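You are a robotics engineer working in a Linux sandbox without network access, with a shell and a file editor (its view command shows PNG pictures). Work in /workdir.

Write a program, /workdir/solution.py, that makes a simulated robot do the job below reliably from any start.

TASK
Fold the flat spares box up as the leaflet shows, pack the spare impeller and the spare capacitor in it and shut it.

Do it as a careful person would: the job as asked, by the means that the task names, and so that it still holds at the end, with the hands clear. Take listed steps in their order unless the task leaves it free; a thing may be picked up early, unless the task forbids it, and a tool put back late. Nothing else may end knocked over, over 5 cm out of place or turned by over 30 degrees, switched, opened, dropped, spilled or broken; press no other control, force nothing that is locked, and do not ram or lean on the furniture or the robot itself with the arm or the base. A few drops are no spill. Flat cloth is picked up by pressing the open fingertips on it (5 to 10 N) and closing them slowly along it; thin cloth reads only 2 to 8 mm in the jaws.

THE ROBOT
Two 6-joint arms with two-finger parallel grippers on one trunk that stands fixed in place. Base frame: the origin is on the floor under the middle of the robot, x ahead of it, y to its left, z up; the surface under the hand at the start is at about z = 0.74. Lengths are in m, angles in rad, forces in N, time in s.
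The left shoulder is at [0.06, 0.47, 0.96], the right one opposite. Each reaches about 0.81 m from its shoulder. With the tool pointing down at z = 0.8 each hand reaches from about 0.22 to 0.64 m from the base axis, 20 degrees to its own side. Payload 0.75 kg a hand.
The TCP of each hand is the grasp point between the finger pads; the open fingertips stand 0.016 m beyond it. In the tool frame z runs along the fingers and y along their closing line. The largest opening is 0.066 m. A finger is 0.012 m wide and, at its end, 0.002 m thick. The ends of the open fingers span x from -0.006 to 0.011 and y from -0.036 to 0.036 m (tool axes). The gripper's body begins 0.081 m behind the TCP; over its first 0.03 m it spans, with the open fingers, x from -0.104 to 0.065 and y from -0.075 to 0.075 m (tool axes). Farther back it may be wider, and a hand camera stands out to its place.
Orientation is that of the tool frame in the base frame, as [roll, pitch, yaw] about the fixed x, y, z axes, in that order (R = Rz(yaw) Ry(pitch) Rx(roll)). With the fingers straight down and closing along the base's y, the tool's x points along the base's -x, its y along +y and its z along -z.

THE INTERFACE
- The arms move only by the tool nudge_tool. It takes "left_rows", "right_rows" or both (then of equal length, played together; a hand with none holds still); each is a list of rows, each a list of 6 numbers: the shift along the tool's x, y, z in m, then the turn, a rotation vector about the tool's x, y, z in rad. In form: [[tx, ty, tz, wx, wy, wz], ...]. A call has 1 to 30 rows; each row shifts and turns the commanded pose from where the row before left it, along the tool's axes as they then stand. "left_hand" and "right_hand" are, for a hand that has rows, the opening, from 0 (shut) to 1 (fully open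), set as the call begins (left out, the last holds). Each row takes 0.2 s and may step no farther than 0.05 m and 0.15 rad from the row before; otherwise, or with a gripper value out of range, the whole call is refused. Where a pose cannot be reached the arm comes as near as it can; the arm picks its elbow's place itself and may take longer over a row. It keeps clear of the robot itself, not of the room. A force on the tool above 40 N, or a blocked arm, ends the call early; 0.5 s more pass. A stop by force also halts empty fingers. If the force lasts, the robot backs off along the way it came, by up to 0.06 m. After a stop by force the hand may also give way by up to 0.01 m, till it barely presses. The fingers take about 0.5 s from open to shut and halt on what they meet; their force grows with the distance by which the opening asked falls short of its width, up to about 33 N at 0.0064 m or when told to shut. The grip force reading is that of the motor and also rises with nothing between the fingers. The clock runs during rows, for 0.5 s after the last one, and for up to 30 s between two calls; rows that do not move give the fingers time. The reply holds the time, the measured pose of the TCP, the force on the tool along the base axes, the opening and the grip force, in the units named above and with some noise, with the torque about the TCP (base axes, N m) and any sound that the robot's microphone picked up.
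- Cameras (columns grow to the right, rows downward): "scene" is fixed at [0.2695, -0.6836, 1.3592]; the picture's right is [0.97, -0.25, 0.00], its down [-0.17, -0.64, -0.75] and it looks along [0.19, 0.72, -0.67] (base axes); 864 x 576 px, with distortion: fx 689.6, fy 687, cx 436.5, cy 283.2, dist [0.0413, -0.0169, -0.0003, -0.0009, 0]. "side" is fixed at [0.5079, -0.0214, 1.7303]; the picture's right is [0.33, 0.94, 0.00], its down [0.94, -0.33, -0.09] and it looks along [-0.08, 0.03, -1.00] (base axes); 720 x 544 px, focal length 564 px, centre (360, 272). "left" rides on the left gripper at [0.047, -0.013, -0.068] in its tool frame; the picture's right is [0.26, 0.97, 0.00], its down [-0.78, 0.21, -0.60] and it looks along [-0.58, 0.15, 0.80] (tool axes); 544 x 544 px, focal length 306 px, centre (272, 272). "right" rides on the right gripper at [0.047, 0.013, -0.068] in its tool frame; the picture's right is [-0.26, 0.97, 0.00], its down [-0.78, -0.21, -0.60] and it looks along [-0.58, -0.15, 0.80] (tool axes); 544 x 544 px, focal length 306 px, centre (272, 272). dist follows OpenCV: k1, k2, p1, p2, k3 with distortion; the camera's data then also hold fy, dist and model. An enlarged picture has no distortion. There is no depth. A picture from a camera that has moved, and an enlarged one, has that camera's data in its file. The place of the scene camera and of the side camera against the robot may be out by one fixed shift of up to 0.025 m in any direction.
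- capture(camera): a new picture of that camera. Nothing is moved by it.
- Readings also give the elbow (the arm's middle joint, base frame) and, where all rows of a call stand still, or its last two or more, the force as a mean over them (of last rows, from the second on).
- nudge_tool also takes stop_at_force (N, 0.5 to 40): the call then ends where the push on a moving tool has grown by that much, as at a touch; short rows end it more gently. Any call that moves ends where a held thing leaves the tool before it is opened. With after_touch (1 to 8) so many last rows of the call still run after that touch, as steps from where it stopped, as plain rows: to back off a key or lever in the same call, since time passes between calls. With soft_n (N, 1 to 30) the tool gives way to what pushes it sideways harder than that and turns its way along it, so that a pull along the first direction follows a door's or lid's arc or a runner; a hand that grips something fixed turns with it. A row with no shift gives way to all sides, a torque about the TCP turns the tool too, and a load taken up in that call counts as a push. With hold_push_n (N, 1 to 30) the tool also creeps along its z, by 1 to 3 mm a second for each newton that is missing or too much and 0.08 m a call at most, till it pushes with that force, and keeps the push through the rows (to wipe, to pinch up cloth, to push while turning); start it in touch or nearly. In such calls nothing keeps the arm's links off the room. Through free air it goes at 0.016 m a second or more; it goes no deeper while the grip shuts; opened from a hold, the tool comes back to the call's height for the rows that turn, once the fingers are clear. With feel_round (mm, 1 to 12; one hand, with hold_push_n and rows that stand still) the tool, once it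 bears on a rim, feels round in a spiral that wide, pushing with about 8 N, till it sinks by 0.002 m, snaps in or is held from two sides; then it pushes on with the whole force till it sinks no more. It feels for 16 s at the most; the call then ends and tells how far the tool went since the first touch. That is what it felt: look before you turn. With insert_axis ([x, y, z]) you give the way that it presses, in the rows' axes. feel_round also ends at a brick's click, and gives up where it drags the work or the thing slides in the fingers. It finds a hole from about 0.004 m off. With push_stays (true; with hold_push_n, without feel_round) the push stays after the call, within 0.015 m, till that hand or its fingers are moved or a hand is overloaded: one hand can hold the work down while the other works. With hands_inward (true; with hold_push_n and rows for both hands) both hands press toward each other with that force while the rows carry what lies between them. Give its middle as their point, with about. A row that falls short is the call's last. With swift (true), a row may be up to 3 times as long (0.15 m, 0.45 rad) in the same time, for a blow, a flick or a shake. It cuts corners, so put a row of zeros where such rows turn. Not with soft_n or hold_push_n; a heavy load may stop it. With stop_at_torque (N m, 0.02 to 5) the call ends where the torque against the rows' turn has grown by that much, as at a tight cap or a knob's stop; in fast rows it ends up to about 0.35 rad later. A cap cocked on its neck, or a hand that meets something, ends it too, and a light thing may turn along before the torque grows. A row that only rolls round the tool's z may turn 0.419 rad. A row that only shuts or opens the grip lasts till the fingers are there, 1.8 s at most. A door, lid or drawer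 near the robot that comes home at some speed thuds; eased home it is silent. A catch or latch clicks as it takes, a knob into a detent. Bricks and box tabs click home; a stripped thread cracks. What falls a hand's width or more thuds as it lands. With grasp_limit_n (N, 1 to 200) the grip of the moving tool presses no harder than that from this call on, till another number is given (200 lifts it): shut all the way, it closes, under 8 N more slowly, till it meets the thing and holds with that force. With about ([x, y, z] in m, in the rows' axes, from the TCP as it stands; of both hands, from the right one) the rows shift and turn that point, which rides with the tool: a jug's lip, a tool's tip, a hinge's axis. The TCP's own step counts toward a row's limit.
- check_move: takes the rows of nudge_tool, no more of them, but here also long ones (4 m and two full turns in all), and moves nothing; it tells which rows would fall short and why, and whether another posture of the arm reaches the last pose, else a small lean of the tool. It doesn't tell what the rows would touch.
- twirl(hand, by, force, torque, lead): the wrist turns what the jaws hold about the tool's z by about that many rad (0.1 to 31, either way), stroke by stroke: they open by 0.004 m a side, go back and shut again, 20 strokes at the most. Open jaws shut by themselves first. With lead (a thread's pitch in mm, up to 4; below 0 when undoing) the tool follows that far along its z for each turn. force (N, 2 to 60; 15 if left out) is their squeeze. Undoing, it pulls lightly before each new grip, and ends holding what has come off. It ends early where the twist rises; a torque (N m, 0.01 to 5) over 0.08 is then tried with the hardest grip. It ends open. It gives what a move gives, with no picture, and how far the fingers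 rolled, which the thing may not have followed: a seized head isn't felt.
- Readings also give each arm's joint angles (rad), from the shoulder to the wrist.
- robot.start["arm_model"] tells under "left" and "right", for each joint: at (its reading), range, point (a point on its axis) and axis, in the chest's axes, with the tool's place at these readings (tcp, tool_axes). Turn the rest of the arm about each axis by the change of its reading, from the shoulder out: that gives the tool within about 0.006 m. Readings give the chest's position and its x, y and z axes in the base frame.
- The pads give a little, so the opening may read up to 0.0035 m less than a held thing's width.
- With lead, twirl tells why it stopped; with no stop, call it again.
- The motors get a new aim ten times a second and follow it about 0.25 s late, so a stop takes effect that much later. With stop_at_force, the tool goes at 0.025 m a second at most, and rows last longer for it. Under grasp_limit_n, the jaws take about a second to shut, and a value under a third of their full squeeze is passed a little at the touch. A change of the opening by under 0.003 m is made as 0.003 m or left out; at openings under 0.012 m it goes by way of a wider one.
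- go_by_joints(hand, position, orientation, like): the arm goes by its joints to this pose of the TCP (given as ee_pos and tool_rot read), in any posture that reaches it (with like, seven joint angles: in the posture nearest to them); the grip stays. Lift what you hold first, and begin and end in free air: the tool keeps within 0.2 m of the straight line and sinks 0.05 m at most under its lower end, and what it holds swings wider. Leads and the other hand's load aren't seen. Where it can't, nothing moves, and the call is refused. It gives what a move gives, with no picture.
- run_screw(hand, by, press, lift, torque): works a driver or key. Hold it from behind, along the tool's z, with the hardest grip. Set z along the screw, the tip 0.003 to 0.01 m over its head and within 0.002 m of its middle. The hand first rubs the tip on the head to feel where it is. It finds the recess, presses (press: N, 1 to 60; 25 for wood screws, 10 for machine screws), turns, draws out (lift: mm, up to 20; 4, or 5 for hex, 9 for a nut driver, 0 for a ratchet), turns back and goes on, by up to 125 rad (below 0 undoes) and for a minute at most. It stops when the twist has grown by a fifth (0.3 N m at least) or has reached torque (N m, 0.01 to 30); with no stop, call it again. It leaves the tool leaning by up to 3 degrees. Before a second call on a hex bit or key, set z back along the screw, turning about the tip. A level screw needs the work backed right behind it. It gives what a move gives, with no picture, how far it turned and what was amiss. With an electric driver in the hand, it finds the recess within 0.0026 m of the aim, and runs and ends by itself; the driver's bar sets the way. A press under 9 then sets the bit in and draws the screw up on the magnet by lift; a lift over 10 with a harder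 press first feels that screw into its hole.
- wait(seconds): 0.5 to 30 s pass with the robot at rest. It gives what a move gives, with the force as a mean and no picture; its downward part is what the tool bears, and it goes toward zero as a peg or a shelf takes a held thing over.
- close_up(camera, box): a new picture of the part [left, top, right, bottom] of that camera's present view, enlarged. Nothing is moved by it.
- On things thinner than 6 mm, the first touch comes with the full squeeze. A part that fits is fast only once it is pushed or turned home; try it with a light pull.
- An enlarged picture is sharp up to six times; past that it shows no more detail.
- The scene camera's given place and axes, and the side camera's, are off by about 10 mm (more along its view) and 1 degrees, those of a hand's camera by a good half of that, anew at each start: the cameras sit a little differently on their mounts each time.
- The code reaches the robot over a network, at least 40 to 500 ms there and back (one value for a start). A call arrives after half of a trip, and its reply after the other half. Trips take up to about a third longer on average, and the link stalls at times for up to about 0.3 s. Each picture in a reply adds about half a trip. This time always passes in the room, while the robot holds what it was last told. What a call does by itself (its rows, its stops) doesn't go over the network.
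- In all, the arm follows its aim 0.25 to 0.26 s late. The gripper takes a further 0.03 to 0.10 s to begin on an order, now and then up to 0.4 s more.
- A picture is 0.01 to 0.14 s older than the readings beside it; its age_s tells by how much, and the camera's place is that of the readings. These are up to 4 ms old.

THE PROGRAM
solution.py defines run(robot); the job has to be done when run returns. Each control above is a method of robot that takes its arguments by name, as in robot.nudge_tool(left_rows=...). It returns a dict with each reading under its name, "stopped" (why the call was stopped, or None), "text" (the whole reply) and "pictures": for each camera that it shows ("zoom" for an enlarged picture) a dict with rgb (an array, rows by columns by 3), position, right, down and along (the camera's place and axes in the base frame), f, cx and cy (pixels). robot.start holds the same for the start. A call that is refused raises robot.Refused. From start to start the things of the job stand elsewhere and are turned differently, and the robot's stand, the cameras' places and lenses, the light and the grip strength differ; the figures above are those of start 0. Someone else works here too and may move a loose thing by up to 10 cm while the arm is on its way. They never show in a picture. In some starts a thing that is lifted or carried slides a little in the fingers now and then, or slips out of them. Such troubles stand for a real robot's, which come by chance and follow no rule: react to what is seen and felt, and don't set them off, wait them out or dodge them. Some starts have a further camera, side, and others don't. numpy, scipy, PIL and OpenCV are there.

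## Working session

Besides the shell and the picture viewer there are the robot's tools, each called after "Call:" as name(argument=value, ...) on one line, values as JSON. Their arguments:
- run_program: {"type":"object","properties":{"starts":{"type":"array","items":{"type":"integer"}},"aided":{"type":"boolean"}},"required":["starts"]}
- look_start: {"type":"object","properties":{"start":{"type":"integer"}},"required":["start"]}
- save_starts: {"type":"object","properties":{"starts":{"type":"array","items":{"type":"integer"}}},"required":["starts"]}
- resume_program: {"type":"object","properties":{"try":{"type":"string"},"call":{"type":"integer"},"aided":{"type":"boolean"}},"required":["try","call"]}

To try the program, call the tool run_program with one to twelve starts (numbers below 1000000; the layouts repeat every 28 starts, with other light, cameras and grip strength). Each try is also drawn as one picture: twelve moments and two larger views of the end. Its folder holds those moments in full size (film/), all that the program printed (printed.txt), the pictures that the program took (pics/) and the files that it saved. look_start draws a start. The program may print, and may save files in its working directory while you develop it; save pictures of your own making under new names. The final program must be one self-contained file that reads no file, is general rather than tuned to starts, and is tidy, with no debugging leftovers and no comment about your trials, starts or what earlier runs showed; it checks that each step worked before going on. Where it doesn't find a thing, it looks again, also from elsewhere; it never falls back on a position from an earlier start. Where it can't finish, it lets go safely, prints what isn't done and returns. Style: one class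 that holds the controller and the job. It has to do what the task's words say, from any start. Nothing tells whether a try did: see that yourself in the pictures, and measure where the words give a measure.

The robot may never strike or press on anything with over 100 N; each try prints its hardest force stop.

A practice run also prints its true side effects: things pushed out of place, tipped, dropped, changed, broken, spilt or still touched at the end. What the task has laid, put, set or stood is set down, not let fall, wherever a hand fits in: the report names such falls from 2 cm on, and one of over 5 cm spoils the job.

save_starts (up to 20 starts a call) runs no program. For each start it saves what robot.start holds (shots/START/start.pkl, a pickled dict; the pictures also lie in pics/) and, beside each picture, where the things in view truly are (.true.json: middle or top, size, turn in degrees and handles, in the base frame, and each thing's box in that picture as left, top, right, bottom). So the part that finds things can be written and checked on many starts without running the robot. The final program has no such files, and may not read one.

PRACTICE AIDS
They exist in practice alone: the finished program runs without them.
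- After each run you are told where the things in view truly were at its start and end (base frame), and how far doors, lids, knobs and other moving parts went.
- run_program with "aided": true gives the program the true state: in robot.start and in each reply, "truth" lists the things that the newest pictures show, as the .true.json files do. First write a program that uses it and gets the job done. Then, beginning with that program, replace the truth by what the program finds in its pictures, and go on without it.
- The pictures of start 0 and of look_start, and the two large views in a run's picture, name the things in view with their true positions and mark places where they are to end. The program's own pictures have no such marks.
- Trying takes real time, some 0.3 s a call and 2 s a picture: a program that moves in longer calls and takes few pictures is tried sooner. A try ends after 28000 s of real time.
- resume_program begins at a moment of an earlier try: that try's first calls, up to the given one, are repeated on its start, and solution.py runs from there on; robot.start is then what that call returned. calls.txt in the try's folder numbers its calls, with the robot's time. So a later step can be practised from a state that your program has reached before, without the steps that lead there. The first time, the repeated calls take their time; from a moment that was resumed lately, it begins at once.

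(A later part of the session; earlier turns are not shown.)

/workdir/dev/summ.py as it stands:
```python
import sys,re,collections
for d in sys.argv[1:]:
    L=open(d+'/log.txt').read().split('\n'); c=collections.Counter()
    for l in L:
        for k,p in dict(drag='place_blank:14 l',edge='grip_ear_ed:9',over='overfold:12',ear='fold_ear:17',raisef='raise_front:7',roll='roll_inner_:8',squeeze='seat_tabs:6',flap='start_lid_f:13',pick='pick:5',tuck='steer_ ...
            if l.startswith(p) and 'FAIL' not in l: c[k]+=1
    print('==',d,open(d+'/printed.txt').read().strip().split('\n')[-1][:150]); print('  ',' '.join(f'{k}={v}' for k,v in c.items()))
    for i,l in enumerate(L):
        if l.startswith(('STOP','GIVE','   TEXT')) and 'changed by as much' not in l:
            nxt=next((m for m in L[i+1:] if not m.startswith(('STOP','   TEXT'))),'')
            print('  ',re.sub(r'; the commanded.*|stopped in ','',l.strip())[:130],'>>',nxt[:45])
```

Call:
run_program(starts=[3,6,10,13,15,18,8,2], aided=true)

```text
start 3: the program ran to its end; ended at 1068 s after 606 calls; force stops 0; side effects: none; picture: runs/077_start3/film.png
truly, at the start (base frame, m): flat spares box middle [0.381, -0.003, 0.741], turned 12.0 degrees; spare impeller middle [0.453, -0.299, 0.752], turned 33.0 degrees; flat spares box inside top [0.381, -0.001, 0.743], turned 12.0 degrees; spare capacitor middle [0.546, 0.248, 0.752], turned 125.0 degrees; flat spares box inner wall middle [0.414, -0.153, 0.741], turned to 0.0 degrees (shut 90.0, open 0.0); flat spares box wall top middle [0.408, -0.127, 0.741], turned to -0.0 degrees (shut 90.0, open 0.0); flat spares box front wall middle [0.402, -0.101, 0.741], turned to -0.0 degrees (shut 90.0, open 0.0); flat spares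 box left front ear middle [0.285, -0.128, 0.741], turned to -0.0 degrees (shut 90.0, open 0.0); flat spares box back wall middle [0.36, 0.095, 0.741], turned to -0.0 degrees (shut 90.0, open 0.0); flat spares box right front ear middle [0.52, -0.077, 0.741], turned to -0.0 degrees (shut 90.0, open 0.0); flat spares box left side middle [0.264, -0.028, 0.741], turned to 0.0 degrees (shut 90.0, open 0.0); flat spares box left back ear middle [0.243, 0.069, 0.741], turned to 0.0 degrees (shut 90.0, open 0.0); flat spares box lid middle [0.34, 0.188, 0.741], turned to 0.0 degrees (shut 90.0, open 0.0); flat spares box left lid wing middle [0.232, 0.168, 0.741], turned to 0.0 degrees (shut 90.0, open 0.0); flat spares box right back ear middle [0.477, 0.12, 0.741], turned to 0.0 degrees (shut 90.0, open 0.0); flat spares box right side middle [0.499, 0.023, 0.741], turned to 0.0 degrees (shut 90.0, open 0.0)
truly, at the end (base frame, m): flat spares box middle [0.393, -0.089, 0.741], turned 0.0 degrees; spare impeller middle [0.417, -0.088, 0.755], turned -141.0 degrees; flat spares box inside top [0.393, -0.087, 0.743], turned 0.0 degrees; spare capacitor middle [0.336, -0.087, 0.755], turned 180.0 degrees; flat spares box wall top middle [0.393, -0.162, 0.789], turned to 86.0 degrees (shut 90.0, open 0.0); flat spares box front wall middle [0.393, -0.166, 0.765], turned to 89.4 degrees (shut 90.0, open 0.0); flat spares box inner wall middle [0.393, -0.159, 0.766], turned to 93.1 degrees (shut 90.0, open 0.0); flat spares box lid flap middle [0.393, -0.154, 0.764], turned to 85.1 degrees (shut 90.0, open 0.0); flat spares box lid middle [0.393, -0.082, 0.786], turned to 94.6 degrees (shut 90.0, open 0.0); flat spares box left side middle [0.296, -0.089, 0.765], turned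 to 89.7 degrees (shut 90.0, open 0.0); flat spares box left lid wing middle [0.303, -0.084, 0.768], turned to 95.5 degrees (shut 90.0, open 0.0); flat spares box right lid wing middle [0.482, -0.084, 0.768], turned to 100.4 degrees (shut 90.0, open 0.0); flat spares box right side middle [0.49, -0.089, 0.765], turned to 89.5 degrees (shut 90.0, open 0.0); flat spares box left back ear middle [0.323, -0.015, 0.765], turned to 89.4 degrees (shut 90.0, open 0.0); flat spares box back wall middle [0.393, -0.011, 0.765], turned to 87.5 degrees (shut 90.0, open 0.0)
truly, parts that move: flat spares box inner wall turns from 90 (shut) to 0 (open) degrees: 0 at the start, 0 to 109.4 on the way, 93.1 at the end; flat spares box wall top turns from 90 (shut) to 0 (open) degrees: -0 at the start, -0 to 98.7 on the way, 86 at the end; flat spares box front wall turns from 90 (shut) to 0 (open) degrees: -0 at the start, -0 to 90.7 on the way, 89.4 at the end; flat spares box left front ear turns from 90 (shut) to 0 (open) degrees: -0 at the start, -62.5 to 159.7 on the way, 89.6 at the end; flat spares box back wall turns from 90 (shut) to 0 (open) degrees: -0 at the start, -0.9 to 90.6 on the way, 87.5 at the end; flat spares box right front ear turns from 90 (shut) to 0 (open) degrees: -0 at the start, -70.1 to 159.2 on the way, 89.6 at the end; flat spares box left side turns from 90 (shut) to 0 (open) degrees: 0 at the start, -0.7 to 155.7 on the way, 89.7 at the end; flat spares box left back ear turns from 90 (shut) to 0 (open) degrees: 0 at the start, -62.5 to 159 on the way, 89.4 at the end
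The box is folded, packed and shut.

start 6: the program ran to its end; ended at 1100 s after 622 calls; force stops 0; side effects: none; picture: runs/077_start6/film.png
truly, at the start (base frame, m): flat spares box middle [0.483, -0.005, 0.741], turned -170.0 degrees; spare impeller middle [0.42, -0.425, 0.752], turned -51.0 degrees; flat spares box inside top [0.483, -0.007, 0.743], turned -170.0 degrees; spare capacitor middle [0.519, 0.259, 0.752], turned -82.0 degrees; flat spares box right front ear middle [0.348, 0.076, 0.741], turned to -0.0 degrees (shut 90.0, open 0.0); flat spares box right side middle [0.365, -0.025, 0.741], turned to 0.0 degrees (shut 90.0, open 0.0); flat spares box right back ear middle [0.381, -0.124, 0.741], turned to 0.0 degrees (shut 90.0, open 0.0); flat spares box front wall middle [0.466, 0.094, 0.741], turned to -0.0 degrees (shut 90.0, open 0.0); flat spares box wall top middle [0.462, 0.12, 0.741], turned to -0.0 degrees (shut 90.0, open 0.0); flat spares box inner wall middle [0.458, 0.146, 0.741], turned to 0.0 degrees (shut 90.0, open 0.0); flat spares box right lid wing middle [0.407, -0.219, 0.741], turned to 0.0 degrees (shut 90.0, open 0.0); flat spares box back wall middle [0.5, -0.104, 0.741], turned to -0.0 degrees (shut 90.0, open 0.0); flat spares box lid middle [0.515, -0.198, 0.741], turned to 0.0 degrees (shut 90.0, open 0.0); flat spares box left front ear middle [0.585, 0.115, 0.741], turned to -0.0 degrees (shut 90.0, open 0.0); flat spares box left side middle [0.602, 0.014, 0.741], turned to 0.0 degrees (shut 90.0, open 0.0)
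truly, at the end (base frame, m): flat spares box middle [0.4, 0.093, 0.741], turned -179.0 degrees; spare impeller middle [0.371, 0.092, 0.755], turned -50.0 degrees; flat spares box inside top [0.4, 0.091, 0.743], turned -179.0 degrees; flat spares box wall top middle [0.398, 0.166, 0.789], turned to 86.2 degrees (shut 90.0, open 0.0); flat spares box right front ear middle [0.331, 0.165, 0.765], turned to 89.6 degrees (shut 90.0, open 0.0); flat spares box front wall middle [0.398, 0.17, 0.765], turned to 89.4 degrees (shut 90.0, open 0.0); flat spares box inner wall middle [0.398, 0.163, 0.766], turned to 92.9 degrees (shut 90.0, open 0.0); flat spares box lid flap middle [0.398, 0.158, 0.764], turned to 85.2 degrees (shut 90.0, open 0.0); flat spares box left front ear middle [0.466, 0.168, 0.765], turned to 89.6 degrees (shut 90.0, open 0.0); flat spares box lid middle [0.4, 0.086, 0.786], turned to 94.4 degrees (shut 90.0, open 0.0); flat spares box right side middle [0.303, 0.091, 0.765], turned to 89.5 degrees (shut 90.0, open 0.0); flat spares box right lid wing middle [0.309, 0.086, 0.768], turned to 94.6 degrees (shut 90.0, open 0.0); flat spares box left lid wing middle [0.489, 0.09, 0.768], turned to 97.4 degrees (shut 90.0, open 0.0); flat spares box left side middle [0.496, 0.095, 0.765], turned to 89.5 degrees (shut 90.0, open 0.0); flat spares box right back ear middle [0.331, 0.018, 0.765], turned to 89.4 degrees (shut 90.0, open 0.0); flat spares box back wall middle [0.401, 0.015, 0.765], turned to 87.5 degrees (shut 90.0, open 0.0)
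truly, parts that move: flat spares box right front ear turns from 90 (shut) to 0 (open) degrees: -0 at the start, -65.1 to 160 on the way, 89.6 at the end; flat spares box right side turns from 90 (shut) to 0 (open) degrees: 0 at the start, -0.1 to 156.6 on the way, 89.5 at the end; flat spares box right back ear turns from 90 (shut) to 0 (open) degrees: 0 at the start, -65 to 159.7 on the way, 89.4 at the end; flat spares box front wall turns from 90 (shut) to 0 (open) degrees: -0 at the start, -0.4 to 90.7 on the way, 89.4 at the end; flat spares box wall top turns from 90 (shut) to 0 (open) degrees: -0 at the start, -0 to 98.7 on the way, 86.2 at the end; flat spares box inner wall turns from 90 (shut) to 0 (open) degrees: 0 at the start, 0 to 110.6 on the way, 92.9 at the end; flat spares box right lid wing turns from 90 (shut) to 0 (open) degrees: 0 at the start, 0 to 161.3 on the way, 94.6 at the end; flat spares box back wall turns from 90 (shut) to 0 (open) degrees: -0 at the start, -1.9 to 90.5 on the way, 87.5 at the end
The box is folded, packed and shut.

start 10: the program ran to its end; ended at 943 s after 616 calls; force stops 0; side effects: none; picture: runs/077_start10/film.png
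truly, at the start (base frame, m): flat spares box middle [0.435, -0.127, 0.741], turned 16.0 degrees; spare impeller middle [0.487, -0.409, 0.752], turned 177.0 degrees; flat spares box inside top [0.435, -0.125, 0.743], turned 16.0 degrees; spare capacitor middle [0.385, 0.246, 0.752], turned 114.0 degrees; flat spares box inner wall middle [0.477, -0.275, 0.741], turned to 0.0 degrees (shut 90.0, open 0.0); flat spares box wall top middle [0.469, -0.249, 0.741], turned to -0.0 degrees (shut 90.0, open 0.0); flat spares box front wall middle [0.462, -0.224, 0.741], turned to -0.0 degrees (shut 90.0, open 0.0); flat spares box lid middle [0.383, 0.061, 0.741], turned to 0.0 degrees (shut 90.0, open 0.0); flat spares box left lid wing middle [0.276, 0.034, 0.741], turned to 0.0 degrees (shut 90.0, open 0.0); flat spares box left front ear middle [0.347, -0.258, 0.741], turned to -0.0 degrees (shut 90.0, open 0.0); flat spares box back wall middle [0.408, -0.03, 0.741], turned to -0.0 degrees (shut 90.0, open 0.0); flat spares box left back ear middle [0.293, -0.063, 0.741], turned to 0.0 degrees (shut 90.0, open 0.0); flat spares box lid flap middle [0.358, 0.148, 0.741], turned to 0.0 degrees (shut 90.0, open 0.0); flat spares box right front ear middle [0.578, -0.193, 0.741], turned to -0.0 degrees (shut 90.0, open 0.0); flat spares box right lid wing middle [0.488, 0.094, 0.741], turned to 0.0 degrees (shut 90.0, open 0.0); flat spares box right back ear middle [0.524, 0.001, 0.741], turned to 0.0 degrees (shut 90.0, open 0.0)
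truly, at the end (base frame, m): flat spares box middle [0.395, -0.084, 0.741], turned 0.0 degrees; spare impeller middle [0.421, -0.084, 0.755], turned 176.0 degrees; flat spares box inside top [0.395, -0.082, 0.743], turned 0.0 degrees; spare capacitor middle [0.337, -0.086, 0.755], turned -180.0 degrees; flat spares box wall top middle [0.395, -0.157, 0.789], turned to 86.0 degrees (shut 90.0, open 0.0); flat spares box front wall middle [0.395, -0.161, 0.765], turned to 89.4 degrees (shut 90.0, open 0.0); flat spares box inner wall middle [0.395, -0.153, 0.766], turned to 93.1 degrees (shut 90.0, open 0.0); flat spares box lid flap middle [0.395, -0.149, 0.766], turned to 85.7 degrees (shut 90.0, open 0.0); flat spares box lid middle [0.395, -0.077, 0.787], turned to 94.0 degrees (shut 90.0, open 0.0); flat spares box left side middle [0.299, -0.084, 0.765], turned to 89.7 degrees (shut 90.0, open 0.0); flat spares box left lid wing middle [0.305, -0.079, 0.769], turned to 93.9 degrees (shut 90.0, open 0.0); flat spares box right lid wing middle [0.485, -0.079, 0.769], turned to 98.7 degrees (shut 90.0, open 0.0); flat spares box right side middle [0.492, -0.084, 0.765], turned to 89.4 degrees (shut 90.0, open 0.0); flat spares box left back ear middle [0.325, -0.01, 0.765], turned to 89.4 degrees (shut 90.0, open 0.0); flat spares box back wall middle [0.395, -0.006, 0.765], turned to 87.4 degrees (shut 90.0, open 0.0)
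truly, parts that move: flat spares box inner wall turns from 90 (shut) to 0 (open) degrees: 0 at the start, 0 to 109.5 on the way, 93.1 at the end; flat spares box wall top turns from 90 (shut) to 0 (open) degrees: -0 at the start, -0 to 98.7 on the way, 86 at the end; flat spares box front wall turns from 90 (shut) to 0 (open) degrees: -0 at the start, -0.1 to 90.6 on the way, 89.4 at the end; flat spares box lid turns from 90 (shut) to 0 (open) degrees: 0 at the start, -1.3 to 94 on the way, 94 at the end; flat spares box left lid wing turns from 90 (shut) to 0 (open) degrees: 0 at the start, 0 to 161.3 on the way, 93.9 at the end; flat spares box left front ear turns from 90 (shut) to 0 (open) degrees: -0 at the start, -64.5 to 160.4 on the way, 89.6 at the end; flat spares box back wall turns from 90 (shut) to 0 (open) degrees: -0 at the start, -1.1 to 90.5 on the way, 87.4 at the end; flat spares box left back ear turns from 90 (shut) to 0 (open) degrees: 0 at the start, -64.4 to 160.4 on the way, 89.4 at the end
The box is folded, packed and shut.

start 13: the program ran to its end; ended at 1096 s after 657 calls; force stops 0; side effects: none; picture: runs/077_start13/film.png
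truly, at the start (base frame, m): flat spares box middle [0.474, -0.15, 0.741], turned 3.0 degrees; spare impeller middle [0.522, -0.433, 0.752], turned 25.0 degrees; flat spares box inside top [0.473, -0.149, 0.743], turned 3.0 degrees; spare capacitor middle [0.535, 0.262, 0.752], turned 174.0 degrees; flat spares box left lid wing middle [0.355, 0.043, 0.741], turned to 0.0 degrees (shut 90.0, open 0.0); flat spares box lid middle [0.465, 0.045, 0.741], turned to 0.0 degrees (shut 90.0, open 0.0); flat spares box lid flap middle [0.461, 0.135, 0.741], turned to 0.0 degrees (shut 90.0, open 0.0); flat spares box left back ear middle [0.349, -0.056, 0.741], turned to 0.0 degrees (shut 90.0, open 0.0); flat spares box back wall middle [0.469, -0.05, 0.741], turned to -0.0 degrees (shut 90.0, open 0.0); flat spares box left front ear middle [0.358, -0.258, 0.741], turned to -0.0 degrees (shut 90.0, open 0.0); flat spares box wall top middle [0.479, -0.278, 0.741], turned to -0.0 degrees (shut 90.0, open 0.0); flat spares box inner wall middle [0.48, -0.304, 0.741], turned to 0.0 degrees (shut 90.0, open 0.0); flat spares box front wall middle [0.478, -0.251, 0.741], turned to -0.0 degrees (shut 90.0, open 0.0); flat spares box right lid wing middle [0.575, 0.052, 0.741], turned to 0.0 degrees (shut 90.0, open 0.0); flat spares box left side middle [0.353, -0.156, 0.741], turned to 0.0 degrees (shut 90.0, open 0.0); flat spares box right back ear middle [0.589, -0.046, 0.741], turned to 0.0 degrees (shut 90.0, open 0.0)
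truly, at the end (base frame, m): flat spares box middle [0.394, -0.088, 0.741], turned -1.0 degrees; spare impeller middle [0.422, -0.085, 0.755], turned 22.0 degrees; flat spares box inside top [0.394, -0.087, 0.743], turned -1.0 degrees; spare capacitor middle [0.336, -0.085, 0.755], turned 179.0 degrees; flat spares box wall top middle [0.393, -0.162, 0.789], turned to 84.2 degrees (shut 90.0, open 0.0); flat spares box front wall middle [0.393, -0.165, 0.765], turned to 89.4 degrees (shut 90.0, open 0.0); flat spares box inner wall middle [0.393, -0.158, 0.766], turned to 94.9 degrees (shut 90.0, open 0.0); flat spares box lid flap middle [0.393, -0.154, 0.766], turned to 85.8 degrees (shut 90.0, open 0.0); flat spares box lid middle [0.394, -0.081, 0.787], turned to 93.9 degrees (shut 90.0, open 0.0); flat spares box left side middle [0.297, -0.087, 0.765], turned to 89.7 degrees (shut 90.0, open 0.0); flat spares box left lid wing middle [0.303, -0.082, 0.769], turned to 94.0 degrees (shut 90.0, open 0.0); flat spares box right lid wing middle [0.483, -0.085, 0.769], turned to 100.3 degrees (shut 90.0, open 0.0); flat spares box right side middle [0.491, -0.09, 0.765], turned to 89.4 degrees (shut 90.0, open 0.0); flat spares box left back ear middle [0.325, -0.014, 0.765], turned to 89.4 degrees (shut 90.0, open 0.0); flat spares box back wall middle [0.395, -0.011, 0.765], turned to 87.4 degrees (shut 90.0, open 0.0)
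truly, parts that move: flat spares box left lid wing turns from 90 (shut) to 0 (open) degrees: 0 at the start, 0 to 162.6 on the way, 94 at the end; flat spares box lid turns from 90 (shut) to 0 (open) degrees: 0 at the start, -0.8 to 93.9 on the way, 93.9 at the end; flat spares box lid flap turns from 90 (shut) to 0 (open) degrees: 0 at the start, 0 to 110.9 on the way, 85.8 at the end; flat spares box left back ear turns from 90 (shut) to 0 (open) degrees: 0 at the start, -58.9 to 159.2 on the way, 89.4 at the end; flat spares box back wall turns from 90 (shut) to 0 (open) degrees: -0 at the start, -1.3 to 90.6 on the way, 87.4 at the end; flat spares box left front ear turns from 90 (shut) to 0 (open) degrees: -0 at the start, -59 to 160.3 on the way, 89.6 at the end; flat spares box wall top turns from 90 (shut) to 0 (open) degrees: -0 at the start, -0 to 98.8 on the way, 84.2 at the end; flat spares box inner wall turns from 90 (shut) to 0 (open) degrees: 0 at the start, 0 to 108.9 on the way, 94.9 at the end
The box is folded, packed and shut.

start 15: the program ran to its end; ended at 1144 s after 627 calls; force stops 0; side effects: none; picture: runs/077_start15/film.png
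truly, at the start (base frame, m): flat spares box middle [0.385, -0.11, 0.741], turned 168.0 degrees; spare impeller middle [0.486, -0.492, 0.752], turned 178.0 degrees; flat spares box inside top [0.384, -0.112, 0.743], turned 168.0 degrees; spare capacitor middle [0.587, 0.236, 0.752], turned 134.0 degrees; flat spares box lid middle [0.344, -0.301, 0.741], turned to -0.0 degrees (shut 90.0, open 0.0); flat spares box lid flap middle [0.325, -0.39, 0.741], turned to 0.0 degrees (shut 90.0, open 0.0); flat spares box left lid wing middle [0.451, -0.327, 0.741], turned to 0.0 degrees (shut 90.0, open 0.0); flat spares box back wall middle [0.364, -0.208, 0.741], turned to -0.0 degrees (shut 90.0, open 0.0); flat spares box right lid wing middle [0.236, -0.281, 0.741], turned to 0.0 degrees (shut 90.0, open 0.0); flat spares box right front ear middle [0.288, 0.015, 0.741], turned to -0.0 degrees (shut 90.0, open 0.0); flat spares box left back ear middle [0.481, -0.232, 0.741], turned to 0.0 degrees (shut 90.0, open 0.0); flat spares box wall top middle [0.411, 0.014, 0.741], turned to -0.0 degrees (shut 90.0, open 0.0); flat spares box right back ear middle [0.247, -0.183, 0.741], turned to 0.0 degrees (shut 90.0, open 0.0); flat spares box inner wall middle [0.416, 0.04, 0.741], turned to 0.0 degrees (shut 90.0, open 0.0); flat spares box front wall middle [0.405, -0.012, 0.741], turned to -0.0 degrees (shut 90.0, open 0.0); flat spares box right side middle [0.267, -0.085, 0.741], turned to -0.0 degrees (shut 90.0, open 0.0)
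truly, at the end (base frame, m): flat spares box middle [0.395, 0.088, 0.741], turned -180.0 degrees; spare impeller middle [0.369, 0.086, 0.755], turned -179.0 degrees; flat spares box inside top [0.396, 0.087, 0.743], turned -180.0 degrees; spare capacitor middle [0.456, 0.089, 0.755], turned 2.0 degrees; flat spares box wall top middle [0.395, 0.162, 0.789], turned to 87.8 degrees (shut 90.0, open 0.0); flat spares box front wall middle [0.395, 0.165, 0.765], turned to 89.4 degrees (shut 90.0, open 0.0); flat spares box inner wall middle [0.395, 0.159, 0.766], turned to 92.4 degrees (shut 90.0, open 0.0); flat spares box lid flap middle [0.395, 0.154, 0.765], turned to 84.2 degrees (shut 90.0, open 0.0); flat spares box lid middle [0.396, 0.081, 0.786], turned to 94.2 degrees (shut 90.0, open 0.0); flat spares box right side middle [0.299, 0.088, 0.765], turned to 89.8 degrees (shut 90.0, open 0.0); flat spares box right lid wing middle [0.306, 0.083, 0.768], turned to 97.3 degrees (shut 90.0, open 0.0); flat spares box left lid wing middle [0.484, 0.084, 0.769], turned to 99.8 degrees (shut 90.0, open 0.0); flat spares box left side middle [0.492, 0.089, 0.765], turned to 89.5 degrees (shut 90.0, open 0.0); flat spares box right back ear middle [0.326, 0.015, 0.765], turned to 89.4 degrees (shut 90.0, open 0.0); flat spares box back wall middle [0.396, 0.011, 0.765], turned to 87.5 degrees (shut 90.0, open 0.0)
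truly, parts that move: flat spares box lid turns from 90 (shut) to 0 (open) degrees: -0 at the start, -0.7 to 94.2 on the way, 94.2 at the end; flat spares box lid flap turns from 90 (shut) to 0 (open) degrees: 0 at the start, 0 to 107.7 on the way, 84.2 at the end; flat spares box left lid wing turns from 90 (shut) to 0 (open) degrees: 0 at the start, 0 to 172 on the way, 99.8 at the end; flat spares box back wall turns from 90 (shut) to 0 (open) degrees: -0 at the start, -1.5 to 90.6 on the way, 87.5 at the end; flat spares box right lid wing turns from 90 (shut) to 0 (open) degrees: 0 at the start, 0 to 166.1 on the way, 97.3 at the end; flat spares box right front ear turns from 90 (shut) to 0 (open) degrees: -0 at the start, -53.8 to 159.5 on the way, 89.6 at the end; flat spares box left back ear turns from 90 (shut) to 0 (open) degrees: 0 at the start, -68.8 to 154.5 on the way, 89.4 at the end; flat spares box wall top turns from 90 (shut) to 0 (open) degrees: -0 at the start, -0 to 98.6 on the way, 87.8 at the end
The box is folded, packed and shut.

start 18: the program ran to its end; ended at 677 s after 388 calls; force stops 0; side effects: none; picture: runs/077_start18/film.png
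truly, at the start (base frame, m): flat spares box middle [0.453, -0.005, 0.741], turned 5.0 degrees; spare impeller middle [0.452, -0.366, 0.752], turned 33.0 degrees; flat spares box inside top [0.452, -0.003, 0.743], turned 5.0 degrees; spare capacitor middle [0.416, 0.372, 0.752], turned 90.0 degrees; flat spares box left front ear middle [0.343, -0.118, 0.741], turned to -0.0 degrees (shut 90.0, open 0.0); flat spares box inner wall middle [0.467, -0.158, 0.741], turned to 0.0 degrees (shut 90.0, open 0.0); flat spares box wall top middle [0.464, -0.132, 0.741], turned to -0.0 degrees (shut 90.0, open 0.0); flat spares box front wall middle [0.462, -0.105, 0.741], turned to -0.0 degrees (shut 90.0, open 0.0); flat spares box left back ear middle [0.324, 0.083, 0.741], turned to 0.0 degrees (shut 90.0, open 0.0); flat spares box left lid wing middle [0.325, 0.182, 0.741], turned to 0.0 degrees (shut 90.0, open 0.0); flat spares box back wall middle [0.443, 0.095, 0.741], turned to -0.0 degrees (shut 90.0, open 0.0); flat spares box lid middle [0.435, 0.189, 0.741], turned to 0.0 degrees (shut 90.0, open 0.0); flat spares box left side middle [0.333, -0.016, 0.741], turned to 0.0 degrees (shut 90.0, open 0.0); flat spares box lid flap middle [0.426, 0.279, 0.741], turned to 0.0 degrees (shut 90.0, open 0.0); flat spares box right front ear middle [0.582, -0.096, 0.741], turned to -0.0 degrees (shut 90.0, open 0.0); flat spares box right lid wing middle [0.544, 0.202, 0.741], turned to 0.0 degrees (shut 90.0, open 0.0)
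truly, at the end (base frame, m): flat spares box middle [0.386, -0.004, 0.741], turned 1.0 degrees; spare impeller middle [0.452, -0.366, 0.752], turned 33.0 degrees; flat spares box inside top [0.386, -0.002, 0.743], turned 1.0 degrees; spare capacitor middle [0.476, 0.394, 0.752], turned 84.0 degrees; flat spares box lid flap middle [0.382, 0.282, 0.742], turned to 0.1 degrees (shut 90.0, open 0.0); flat spares box left lid wing middle [0.273, 0.193, 0.742], turned to 0.4 degrees (shut 90.0, open 0.0); flat spares box lid middle [0.383, 0.192, 0.742], turned to -0.0 degrees (shut 90.0, open 0.0); flat spares box wall top middle [0.387, -0.116, 0.776], turned to 31.0 degrees (shut 90.0, open 0.0); flat spares box inner wall middle [0.387, -0.1, 0.795], turned to 64.5 degrees (shut 90.0, open 0.0); flat spares box right lid wing middle [0.493, 0.196, 0.742], turned to 0.3 degrees (shut 90.0, open 0.0); flat spares box left back ear middle [0.276, 0.091, 0.765], turned to -27.6 degrees (shut 90.0, open 0.0); flat spares box front wall middle [0.387, -0.098, 0.757], turned to 41.9 degrees (shut 90.0, open 0.0); flat spares box left front ear middle [0.32, -0.078, 0.764], turned to 88.9 degrees (shut 90.0, open 0.0); flat spares box back wall middle [0.384, 0.097, 0.742], turned to 0.0 degrees (shut 90.0, open 0.0); flat spares box right front ear middle [0.454, -0.076, 0.765], turned to 89.1 degrees (shut 90.0, open 0.0); flat spares box right back ear middle [0.497, 0.092, 0.765], turned to -38.4 degrees (shut 90.0, open 0.0)
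truly, parts that move: flat spares box left front ear turns from 90 (shut) to 0 (open) degrees: -0 at the start, -51.9 to 159.8 on the way, 88.9 at the end; flat spares box inner wall turns from 90 (shut) to 0 (open) degrees: 0 at the start, 0 to 110 on the way, 64.5 at the end; flat spares box wall top turns from 90 (shut) to 0 (open) degrees: -0 at the start, -0 to 98.6 on the way, 31 at the end; flat spares box front wall turns from 90 (shut) to 0 (open) degrees: -0 at the start, -0 to 90.7 on the way, 41.9 at the end; flat spares box left back ear turns from 90 (shut) to 0 (open) degrees: 0 at the start, -51.9 to 0.8 on the way, -27.6 at the end; flat spares box left lid wing turns from 90 (shut) to 0 (open) degrees: 0 at the start, 0 to 0.6 on the way, 0.4 at the end; flat spares box back wall turns from 90 (shut) to 0 (open) degrees: -0 at the start, -2.3 to 1.8 on the way, 0 at the end; flat spares box lid turns from 90 (shut) to 0 (open) degrees: 0 at the start, -0.1 to 2.5 on the way, -0 at the end
Stopped: the tabs would not catch in their slots. Not done: folding the front wall, folding the back ears, folding the wings and the flap, raising the back wall, packing the spares, shutting the lid.

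start 8: the program ran to its end; ended at 1297 s after 644 calls; force stops 0; side effects: none; picture: runs/077_start8/film.png
truly, at the start (base frame, m): flat spares box middle [0.382, -0.096, 0.741], turned -17.0 degrees; spare impeller middle [0.52, -0.403, 0.752], turned -5.0 degrees; flat spares box inside top [0.383, -0.094, 0.743], turned -17.0 degrees; spare capacitor middle [0.372, 0.267, 0.752], turned -88.0 degrees; flat spares box left lid wing middle [0.336, 0.126, 0.741], turned to 0.0 degrees (shut 90.0, open 0.0); flat spares box left back ear middle [0.297, 0.035, 0.741], turned to 0.0 degrees (shut 90.0, open 0.0); flat spares box lid middle [0.44, 0.091, 0.741], turned to 0.0 degrees (shut 90.0, open 0.0); flat spares box back wall middle [0.412, 0.0, 0.741], turned to -0.0 degrees (shut 90.0, open 0.0); flat spares box lid flap middle [0.467, 0.177, 0.741], turned to 0.0 degrees (shut 90.0, open 0.0); flat spares box right front ear middle [0.466, -0.229, 0.741], turned to -0.0 degrees (shut 90.0, open 0.0); flat spares box left side middle [0.267, -0.06, 0.741], turned to 0.0 degrees (shut 90.0, open 0.0); flat spares box inner wall middle [0.337, -0.242, 0.741], turned to 0.0 degrees (shut 90.0, open 0.0); flat spares box right lid wing middle [0.546, 0.061, 0.741], turned to 0.0 degrees (shut 90.0, open 0.0); flat spares box wall top middle [0.345, -0.217, 0.741], turned to -0.0 degrees (shut 90.0, open 0.0); flat spares box front wall middle [0.352, -0.191, 0.741], turned to -0.0 degrees (shut 90.0, open 0.0); flat spares box right back ear middle [0.526, -0.036, 0.741], turned to 0.0 degrees (shut 90.0, open 0.0)
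truly, at the end (base frame, m): flat spares box middle [0.398, -0.089, 0.741], turned 0.0 degrees; spare impeller middle [0.432, -0.092, 0.755], turned -7.0 degrees; flat spares box inside top [0.398, -0.087, 0.743], turned 0.0 degrees; spare capacitor middle [0.341, -0.09, 0.755], turned -2.0 degrees; flat spares box wall top middle [0.398, -0.162, 0.789], turned to 84.6 degrees (shut 90.0, open 0.0); flat spares box front wall middle [0.398, -0.166, 0.765], turned to 89.4 degrees (shut 90.0, open 0.0); flat spares box inner wall middle [0.398, -0.159, 0.766], turned to 94.5 degrees (shut 90.0, open 0.0); flat spares box lid flap middle [0.398, -0.154, 0.765], turned to 85.6 degrees (shut 90.0, open 0.0); flat spares box lid middle [0.398, -0.082, 0.787], turned to 94.1 degrees (shut 90.0, open 0.0); flat spares box left side middle [0.301, -0.089, 0.765], turned to 89.5 degrees (shut 90.0, open 0.0); flat spares box left lid wing middle [0.307, -0.085, 0.769], turned to 94.2 degrees (shut 90.0, open 0.0); flat spares box right lid wing middle [0.487, -0.084, 0.769], turned to 100.3 degrees (shut 90.0, open 0.0); flat spares box right side middle [0.495, -0.089, 0.765], turned to 89.5 degrees (shut 90.0, open 0.0); flat spares box left back ear middle [0.327, -0.016, 0.765], turned to 89.4 degrees (shut 90.0, open 0.0); flat spares box back wall middle [0.398, -0.011, 0.765], turned to 87.5 degrees (shut 90.0, open 0.0); flat spares box right back ear middle [0.468, -0.015, 0.765], turned to 89.4 degrees (shut 90.0, open 0.0)
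truly, parts that move: flat spares box left lid wing turns from 90 (shut) to 0 (open) degrees: 0 at the start, 0 to 162.3 on the way, 94.2 at the end; flat spares box left back ear turns from 90 (shut) to 0 (open) degrees: 0 at the start, -58 to 158.8 on the way, 89.4 at the end; flat spares box lid turns from 90 (shut) to 0 (open) degrees: 0 at the start, -1.7 to 94.1 on the way, 94.1 at the end; flat spares box back wall turns from 90 (shut) to 0 (open) degrees: -0 at the start, -2.9 to 90.6 on the way, 87.5 at the end; flat spares box lid flap turns from 90 (shut) to 0 (open) degrees: 0 at the start, 0 to 108.4 on the way, 85.6 at the end; flat spares box right front ear turns from 90 (shut) to 0 (open) degrees: -0 at the start, -72.3 to 157.9 on the way, 89.6 at the end; flat spares box left side turns from 90 (shut) to 0 (open) degrees: 0 at the start, -0.8 to 154.3 on the way, 89.5 at the end; flat spares box inner wall turns from 90 (shut) to 0 (open) degrees: 0 at the start, -0.1 to 110.2 on the way, 94.5 at the end
The box is folded, packed and shut.

start 2: the program ran to its end; ended at 989 s after 610 calls; force stops 0; side effects: none; picture: runs/077_start2/film.png
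truly, at the start (base frame, m): flat spares box middle [0.444, -0.095, 0.741], turned 13.0 degrees; spare impeller middle [0.573, -0.442, 0.752], turned -121.0 degrees; flat spares box inside top [0.444, -0.093, 0.743], turned 13.0 degrees; spare capacitor middle [0.424, 0.295, 0.752], turned 20.0 degrees; flat spares box inner wall middle [0.48, -0.245, 0.741], turned to 0.0 degrees (shut 90.0, open 0.0); flat spares box wall top middle [0.474, -0.219, 0.741], turned to -0.0 degrees (shut 90.0, open 0.0); flat spares box front wall middle [0.467, -0.193, 0.741], turned to -0.0 degrees (shut 90.0, open 0.0); flat spares box left front ear middle [0.351, -0.222, 0.741], turned to -0.0 degrees (shut 90.0, open 0.0); flat spares box left lid wing middle [0.292, 0.073, 0.741], turned to 0.0 degrees (shut 90.0, open 0.0); flat spares box right front ear middle [0.585, -0.167, 0.741], turned to -0.0 degrees (shut 90.0, open 0.0); flat spares box left back ear middle [0.305, -0.026, 0.741], turned to 0.0 degrees (shut 90.0, open 0.0); flat spares box lid middle [0.4, 0.095, 0.741], turned to 0.0 degrees (shut 90.0, open 0.0); flat spares box lid flap middle [0.379, 0.183, 0.741], turned to 0.0 degrees (shut 90.0, open 0.0); flat spares box back wall middle [0.421, 0.002, 0.741], turned to -0.0 degrees (shut 90.0, open 0.0); flat spares box left side middle [0.327, -0.123, 0.741], turned to 0.0 degrees (shut 90.0, open 0.0); box leaflet middle [0.745, -0.125, 0.873], turned -101.0 degrees
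truly, at the end (base frame, m): flat spares box middle [0.391, -0.087, 0.741], turned 0.0 degrees; spare impeller middle [0.416, -0.091, 0.755], turned -1.0 degrees; flat spares box inside top [0.391, -0.085, 0.743], turned 0.0 degrees; spare capacitor middle [0.33, -0.089, 0.755], turned 179.0 degrees; flat spares box wall top middle [0.39, -0.16, 0.789], turned to 85.3 degrees (shut 90.0, open 0.0); flat spares box left front ear middle [0.323, -0.16, 0.765], turned to 89.6 degrees (shut 90.0, open 0.0); flat spares box front wall middle [0.39, -0.164, 0.765], turned to 89.4 degrees (shut 90.0, open 0.0); flat spares box inner wall middle [0.39, -0.157, 0.766], turned to 93.8 degrees (shut 90.0, open 0.0); flat spares box lid flap middle [0.39, -0.152, 0.765], turned to 85.3 degrees (shut 90.0, open 0.0); flat spares box right front ear middle [0.458, -0.161, 0.765], turned to 89.6 degrees (shut 90.0, open 0.0); flat spares box lid middle [0.391, -0.08, 0.786], turned to 94.4 degrees (shut 90.0, open 0.0); flat spares box left side middle [0.294, -0.086, 0.765], turned to 89.8 degrees (shut 90.0, open 0.0); flat spares box left lid wing middle [0.301, -0.082, 0.768], turned to 97.0 degrees (shut 90.0, open 0.0); flat spares box right lid wing middle [0.479, -0.083, 0.768], turned to 100.3 degrees (shut 90.0, open 0.0); flat spares box right side middle [0.487, -0.088, 0.765], turned to 89.5 degrees (shut 90.0, open 0.0); flat spares box left back ear middle [0.321, -0.013, 0.765], turned to 89.4 degrees (shut 90.0, open 0.0)
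truly, parts that move: flat spares box inner wall turns from 90 (shut) to 0 (open) degrees: 0 at the start, 0 to 108.9 on the way, 93.8 at the end; flat spares box wall top turns from 90 (shut) to 0 (open) degrees: -0 at the start, -0 to 98.6 on the way, 85.3 at the end; flat spares box front wall turns from 90 (shut) to 0 (open) degrees: -0 at the start, -0 to 90.7 on the way, 89.4 at the end; flat spares box left front ear turns from 90 (shut) to 0 (open) degrees: -0 at the start, -64.8 to 160.1 on the way, 89.6 at the end; flat spares box left lid wing turns from 90 (shut) to 0 (open) degrees: 0 at the start, 0 to 166.3 on the way, 97 at the end; flat spares box right front ear turns from 90 (shut) to 0 (open) degrees: -0 at the start, -73.6 to 156.8 on the way, 89.6 at the end; flat spares box left back ear turns from 90 (shut) to 0 (open) degrees: 0 at the start, -64.7 to 160 on the way, 89.4 at the end; flat spares box lid turns from 90 (shut) to 0 (open) degrees: 0 at the start, -0.7 to 94.4 on the way, 94.4 at the end
The box is folded, packed and shut.
```

```bash
cd /workdir; python dev/summ.py runs/077_start*; grep -h ENTERED runs/077_start*/log.txt | tr '\n' ';'; echo; sed -n '/DONE fold_front_ears/,$p' runs/077_start18/log.txt | cut -c1-170 | head -90
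```

```text
== runs/077_start10 The box is folded, packed and shut.
   pick=3 drag=2 edge=2 raisef=1 squeeze=2 flap=3 slide=3 tuck=2
   TEXT ['heard: click, click'] >> seat_tabs:14 r 4,-74,18 e2,1,3 F-5,-3,20 g8.5
== runs/077_start13 The box is folded, packed and shut.
   pick=4 drag=2 edge=2 raisef=1 squeeze=12 flap=3 slide=3 tuck=2
   TEXT ['heard: click, click'] >> press_tabs_:5 r -1,-77,50 e-1,-4,0 F-6,-7,7 g
== runs/077_start15 The box is folded, packed and shut.
   pick=3 drag=1 edge=2 raisef=1 squeeze=10 flap=3 slide=3 tuck=2
   TEXT ['heard: click, click'] >> seat_tabs:14 l 1,-74,15 e0,0,4 F-5,-6,21 g8.7
== runs/077_start18 Stopped: the tabs would not catch in their slots. Not done: folding the front wall, folding the back ears, folding the wings and the flap, raising the
   pick=1 drag=1 edge=2 raisef=1 squeeze=31
   TEXT ['heard: thud'] >>   see seat_tabs:18 320 ok 204/204 45/96 318/3
   GIVE UP RuntimeError('the tabs would not catch in their slots') >> let_go:2 l 2,29,4 e0,-1,0 F-2,2,0 g66.0/1 |  
== runs/077_start2 The box is folded, packed and shut.
   pick=3 drag=2 edge=2 raisef=1 squeeze=1 flap=3 slide=3 tuck=2
   TEXT ['heard: click, click'] >> press_tabs_:5 r -2,-74,51 e-2,-1,1 F-6,-6,11 
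== runs/077_start3 The box is folded, packed and shut.
   pick=4 drag=1 edge=2 raisef=1 squeeze=2 flap=3 slide=3 tuck=2
   TEXT ['heard: click, click'] >> seat_tabs:14 r -1,-77,17 e-2,-2,3 F-5,-6,22 g
   TEXT ["right hand out of reach, approached as far as the arm can: row 1 (row 1: the arm can't take that pose from this posture; sh >> seat_tabs:15 r -1,-77,17 e0,0,0 F-1,0,9 g8.4/
== runs/077_start6 The box is folded, packed and shut.
   pick=3 drag=3 edge=4 raisef=1 squeeze=1 flap=3 slide=2 tuck=1
   TEXT ['heard: click, click'] >> press_tabs_:5 l 0,-74,51 e0,0,1 F-2,-2,12 g66
== runs/077_start8 The box is folded, packed and shut.
   pick=4 drag=1 edge=2 raisef=1 squeeze=5 flap=3 slide=3 tuck=2
   TEXT ['heard: click, click'] >> press_tabs_:5 r 0,-75,51 e0,-2,1 F0,-1,9 g65.
ENTERED True offset -12;ENTERED True offset 0;ENTERED False offset -9;ENTERED True offset 0;ENTERED False offset -7;ENTERED True offset 0;ENTERED False offset -12;ENTERED True offset 0;ENTERED False offset -9;ENTERED True offset 0;ENTERED True offset -7;ENTERED False offset -12;ENTERED True offset 0;
DONE fold_front_ears 407 cpu 2
MARK fold_front_ears 216
  see approach:4 221 ok 77/78 154/155 193/199 273/287 moved 1,2 err 3,0 0.5 ear+=94(90) |  @385,-16,742 1 0 rel -3,1
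raise_front:7 l -97,42,26 e0,2,-2 F1,-2,2 g44.0/0 | 
raise_front:8 l -96,43,24 e0,3,-4 F-4,4,4 g1.8/33 | back=-0 @387,-15,742 1 0 rel -1,1
raise_front:9 l -78,42,88 e1,2,-2 F-8,8,2 g1.8/32 | side-=91 @394,-16,778 1 17 rel 6,0
raise_front:9 r 3,-201,13 e3,0,-1 F-6,-3,5 g55.8/0 | 
raise_front:11 r 2,-157,14 e2,-1,0 F-6,-3,4 g55.8/0 |  @394,-16,779 1 17 rel 6,0
raise_front:15 l -95,42,30 e1,2,2 F3,-2,4 g1.8/33 | inner=2 top=3 front=7 @389,-15,749 2 1 rel 1,1
raise_front:16 l -38,71,107 e-2,1,-1 F-4,3,-3 g39.8/0 | front=2 back=2 @388,-14,747 2 3 rel 0,2
hold_down:3 l 3,30,86 e3,0,1 F-6,4,2 g65.8/0 |  @389,-13,747 2 3 rel 1,3
hold_down:4 l 2,32,11 e2,2,-1 F-7,7,4 g65.8/0 | 
hold_down:5 l 2,30,4 e2,0,1 F-7,7,12 g65.8/0 | front=9 back=0 @389,-13,741 2 0 rel 1,3
press:6 l 2,31,4 e2,1,1 F-9,8,17 g65.8/0 | 
raise_front:22 r 3,-73,73 e3,-2,-1 F-7,-7,3 g56.0/0 | inner=4 top=6 front=89 @389,-14,741 2 0 rel 1,2
raise_front:24 r 2,-156,79 e2,0,-2 F8,4,-6 g55.8/0 | inner=1 top=1 front=50
  see raise_front:26 239 ok 0/0 117/131 145/151 253/261 moved 5,3 err 4,1 0.3 ear+=94(90) front=50(50) top=2(1) inner=2(1) |  @389,-14,741 2 0 rel -4,-1
  see raise_front:26 239 ok 0/0 80/120 143/172 196/263 moved 4,3 err 4,1 0.3 ear+=94(90) front=-3(50) top=-0(1) inner=-0(1) | 
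roll_inner_:10 r 1,-177,68 e1,-2,-2 F-4,-1,2 g49.8/0 | 
roll_inner_:11 r 3,-83,78 e3,-2,-1 F-7,-6,4 g49.8/0 | front=86
roll_inner_:12 r 3,-41,45 e3,-4,-3 F-5,-8,6 g49.8/0 | inner=10 top=89 front=91 ear+=93
roll_inner_:17 r 4,-47,20 e4,-1,2 F-7,-6,6 g50.0/1 | inner=44 top=99 side+=90 @390,-14,741 2 0 rel -3,-1
roll_inner_:20 r 3,-55,16 e3,1,3 F9,15,-3 g34.8/3 | inner=56 ear+=91 @389,-14,741 2 0 rel -4,-1
roll_inner_:22 r 3,-71,17 e3,-3,5 F-7,-13,9 g19.6/33 | ear-=90 inner=69 top=91 front=89 @390,-15,741 2 0 rel -3,-2
rise:3 l -2,28,83 e3,1,0 F-2,2,-5 g65.8/0 | inner=78 top=86 @390,-12,741 2 0 rel -3,1
seat_tabs:6 r 3,-72,18 e3,2,5 F9,10,-3 g8.2/34 | inner=110 top=70 @390,-11,742 2 1 rel -3,2
seat_tabs:10 r 3,-73,23 e3,1,6 F-4,-4,-3 g8.2/33 |  @393,-10,748 2 0 rel -2,2
carry:3 r -8,-60,25 e4,1,7 F-6,-9,0 g8.2/33 |  @383,2,749 1 0 rel -12,14
seat_tabs:13 r 6,-71,31 e2,1,6 F-5,-7,-2 g8.2/34 |  @385,4,755 0 0 rel 0,4
seat_tabs:14 r 6,-72,17 e2,-1,-2 F1,1,19 g8.4/21 |  @385,1,741 0 0 rel 0,1
seat_tabs:15 r 4,-76,7 e0,-4,-12 F-4,-3,6 g8.6/11 |  @384,-2,742 0 0 rel -1,-2
seat_tabs:16 r 8,-73,79 e4,-1,-1 F0,-1,-6 g24.4/2 | inner=92 top=68 @388,-8,800 0 11 rel 3,-8
  see seat_tabs:18 259 FAIL 70/292 0/46 47/243 83/235 moved 0,0 err -3,8 0.0 ear-=95(90) ear+=94(90) top=80(68) inner=99(92) | 
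  see seat_tabs:18 259 FAIL 74/310 1/43 47/210 88/275 moved 0,0 err -3,8 0.0 ear-=95(90) ear+=94(90) front=52(88) top=54(68) inner=63(92) | 
  see seat_tabs:18 263 FAIL 71/289 0/47 59/296 139/282 moved 0,0 err -3,8 1.0 ear-=95(90) ear+=94(90) top=80(68) inner=99(92) |  @388,-8,801 1 11 rel 3,-8
  see seat_tabs:18 263 FAIL 74/306 51/83 59/289 131/315 moved 0,0 err -3,8 1.0 ear-=95(90) ear+=94(90) front=52(88) top=54(68) inner=63(92) | 
seat_tabs:18 l -65,288,169 e-3,3,-1 F3,-2,-1 g65.8/0 |  @387,-12,840 0 19 rel 2,-12
seat_tabs:18 r 7,-74,130 e3,-2,0 F0,-1,-5 g24.4/2 | 
  see seat_tabs:18 269 ok 201/201 53/112 314/322 173/295 moved 3,-18 err 2,-2 0.3 ear-=95(89) ear+=94(90) front=91(52) top=80(53) inner=99(65) | inner=65 top=53 front=52 
  see seat_tabs:18 269 ok 201/201 145/148 301/305 331/383 moved 3,-18 err 2,-2 0.3 ear-=95(89) ear+=94(90) front=51(52) top=48(53) inner=69(65) |  @386,-16,742 0 0 rel -3
  see approach:4 274 ok 45/46 146/150 174/177 283/304 moved 0,0 err 2,-2 0.3 ear-=95(89) ear+=94(89) top=49(53) inner=69(65) | ear+=89 @386,-16,742 0 0 rel -2,2
hold_down:4 l 2,32,11 e2,2,-1 F-8,7,4 g65.8/0 | 
hold_down:5 l 2,31,3 e2,1,1 F-8,10,14 g65.8/0 |  @386,-17,741 0 0 rel -2,1
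press:6 l 2,31,3 e2,1,0 F-7,9,17 g65.8/0 |  @387,-18,741 0 0 rel -1,0
roll_inner_:15 r 1,-81,110 e1,-1,0 F2,3,3 g49.6/0 | 
roll_inner_:16 r 2,-39,47 e2,-3,-3 F-6,-10,4 g50.0/1 | front=74
roll_inner_:17 r 2,-52,11 e2,-6,-7 F-7,-9,2 g49.6/1 | front=55 @387,-19,741 0 0 rel -1,-1
roll_inner_:20 r 2,-61,11 e2,-6,-3 F7,9,-2 g38.2/30 | inner=94 top=24 front=62 @388,-19,741 0 0 rel 0,-1
roll_inner_:22 r 2,-70,15 e2,-3,2 F-10,-15,7 g38.4/30 | top=13 front=73
rise:3 l 1,33,84 e1,3,1 F-2,1,-6 g65.8/0 | top=27 front=56 @386,-6,743 0 1 rel -2,12
seat_tabs:6 r 1,-59,13 e1,0,1 F-6,-10,2 g38.2/29 |  @387,5,744 1 1 rel -1,23
seat_tabs:6 r 1,-58,14 e1,0,1 F-5,-7,2 g38.2/29 |  @387,6,744 1 1 rel -1,24
seat_tabs:6 r 2,-58,13 e2,0,1 F-4,-7,2 g38.2/29 | 
seat_tabs:6 r 2,-58,13 e2,1,1 F-4,-6,2 g38.2/29 | 
seat_tabs:6 r 2,-58,13 e2,1,1 F-3,-5,2 g38.2/29 | 
seat_tabs:6 r 2,-58,13 e2,1,1 F-3,-5,2 g38.2/29 |  @387,7,744 1 1 rel -1,25
seat_tabs:6 r 2,-58,13 e2,1,0 F-3,-5,2 g38.2/29 | 
seat_tabs:6 r 2,-58,13 e2,1,0 F-2,-4,2 g38.2/29 | 
seat_tabs:6 r 2,-57,13 e2,1,0 F-2,-4,1 g38.2/30 | 
seat_tabs:6 r 1,-57,12 e1,1,0 F-3,-3,2 g38.2/29 | 
seat_tabs:6 r 1,-57,12 e1,1,0 F-2,-3,1 g38.2/29 | 
seat_tabs:6 r 1,-57,12 e1,1,0 F-2,-2,1 g38.2/29 |  @387,7,743 0 1 rel -1,25
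seat_tabs:6 r 1,-57,12 e1,1,0 F-1,-2,1 g38.2/30 | 
seat_tabs:6 r 1,-57,12 e1,1,0 F-2,-2,0 g38.2/29 | 
seat_tabs:6 r 1,-57,12 e1,1,-1 F-1,-2,2 g38.2/30 | 
seat_tabs:10 r 0,-74,12 e0,0,0 F-7,-10,2 g38.2/28 |  @387,7,743 0 1 rel -3,9
carry:3 r -4,-73,9 e1,-2,-3 F10,10,-4 g38.2/29 | ear+=93 @383,7,742 0 0 rel -7,9
seat_tabs:13 r 0,-75,9 e0,0,0 F4,9,8 g38.2/29 |  @383,7,742 0 0 rel -2,7
seat_tabs:14 r 0,-75,9 e-1,0,5 F-6,-2,26 g38.2/29 | ear+=91
seat_tabs:15 r 0,-75,9 e0,0,5 F-5,-3,26 g38.2/29 | 
seat_tabs:16 r 1,-76,65 e1,0,0 F-1,0,-5 g38.2/29 | front=46 @383,6,785 1 9 rel -2,6
  see seat_tabs:18 310 FAIL 80/287 0/41 37/226 109/243 moved 0,0 err 2,-6 1.0 ear-=95(89) ear+=94(90) front=90(46) top=80(28) | 
  see seat_tabs:18 310 FAIL 92/297 0/48 36/205 104/285 moved 0,0 err 2,-6 1.0 ear-=95(89) ear+=94(90) front=52(46) top=54(28) inner=63(95) | 
  see seat_tabs:18 314 FAIL 92/293 0/39 84/272 171/289 moved 0,0 err 1,-7 1.0 ear-=95(89) ear+=94(90) front=90(46) top=80(28) |  @384,7,786 1 10 rel -1,7
  see seat_tabs:18 314 FAIL 95/309 0/52 82/267 157/318 moved 0,0 err 1,-7 1.0 ear-=95(89) ear+=94(90) front=52(46) top=54(28) inner=63(95) | 
seat_tabs:18 l -58,287,172 e-3,5,2 F1,0,-1 g65.8/0 | front=38 @383,1,836 1 19 rel -2,1
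seat_tabs:18 r 1,-76,130 e0,-1,0 F-1,0,-6 g38.2/29 | 
   TEXT ['heard: thud']
  see seat_tabs:18 320 ok 204/204 45/96 318/322 205/286 moved 0,-7 err 3,-2 0.9 ear-=95(89) ear+=94(89) front=88(42) top=80(33) inner=99(65) | inner=65 top=33 front=42 @3
  see seat_tabs:18 320 ok 203/203 192/193 361/365 275/326 moved 0,-7 err 3,-2 0.9 ear-=95(89) ear+=94(89) front=40(42) top=46(33) inner=53(65) | 
  see approach:4 325 ok 48/54 183/185 162/167 268/289 moved 0,0 err 3,-2 0.8 ear-=95(89) ear+=94(89) top=46(33) inner=53(65) | 
hold_down:4 l 1,33,13 e1,3,1 F-6,6,4 g65.8/0 | 
hold_down:5 l 1,32,4 e1,2,1 F-7,9,12 g65.6/0 |  @383,-6,741 1 0 rel -2,1
press:6 l 1,32,4 e1,2,1 F-10,9,17 g65.6/0 | 
roll_inner_:15 r 1,-81,108 e1,-1,-2 F2,2,3 g50.0/0 | 
roll_inner_:16 r 2,-41,46 e2,-4,-5 F-7,-10,4 g50.4/1 | top=44 front=70 @384,-7,741 1 0 rel -1,0
roll_inner_:17 r 2,-53,12 e2,-7,-6 F-7,-9,2 g50.0/0 | front=52
roll_inner_:20 r 3,-62,11 e3,-6,-2 F6,10,-4 g37.2/20 | inner=84 top=24 front=61
roll_inner_:22 r 4,-71,15 e4,-3,3 F-10,-15,10 g36.8/32 | top=12 front=73
rise:3 l 2,32,84 e2,2,1 F-2,2,-6 g65.8/0 | inner=86 top=28 front=54 @381,7,743 1 1 rel -4,14
```

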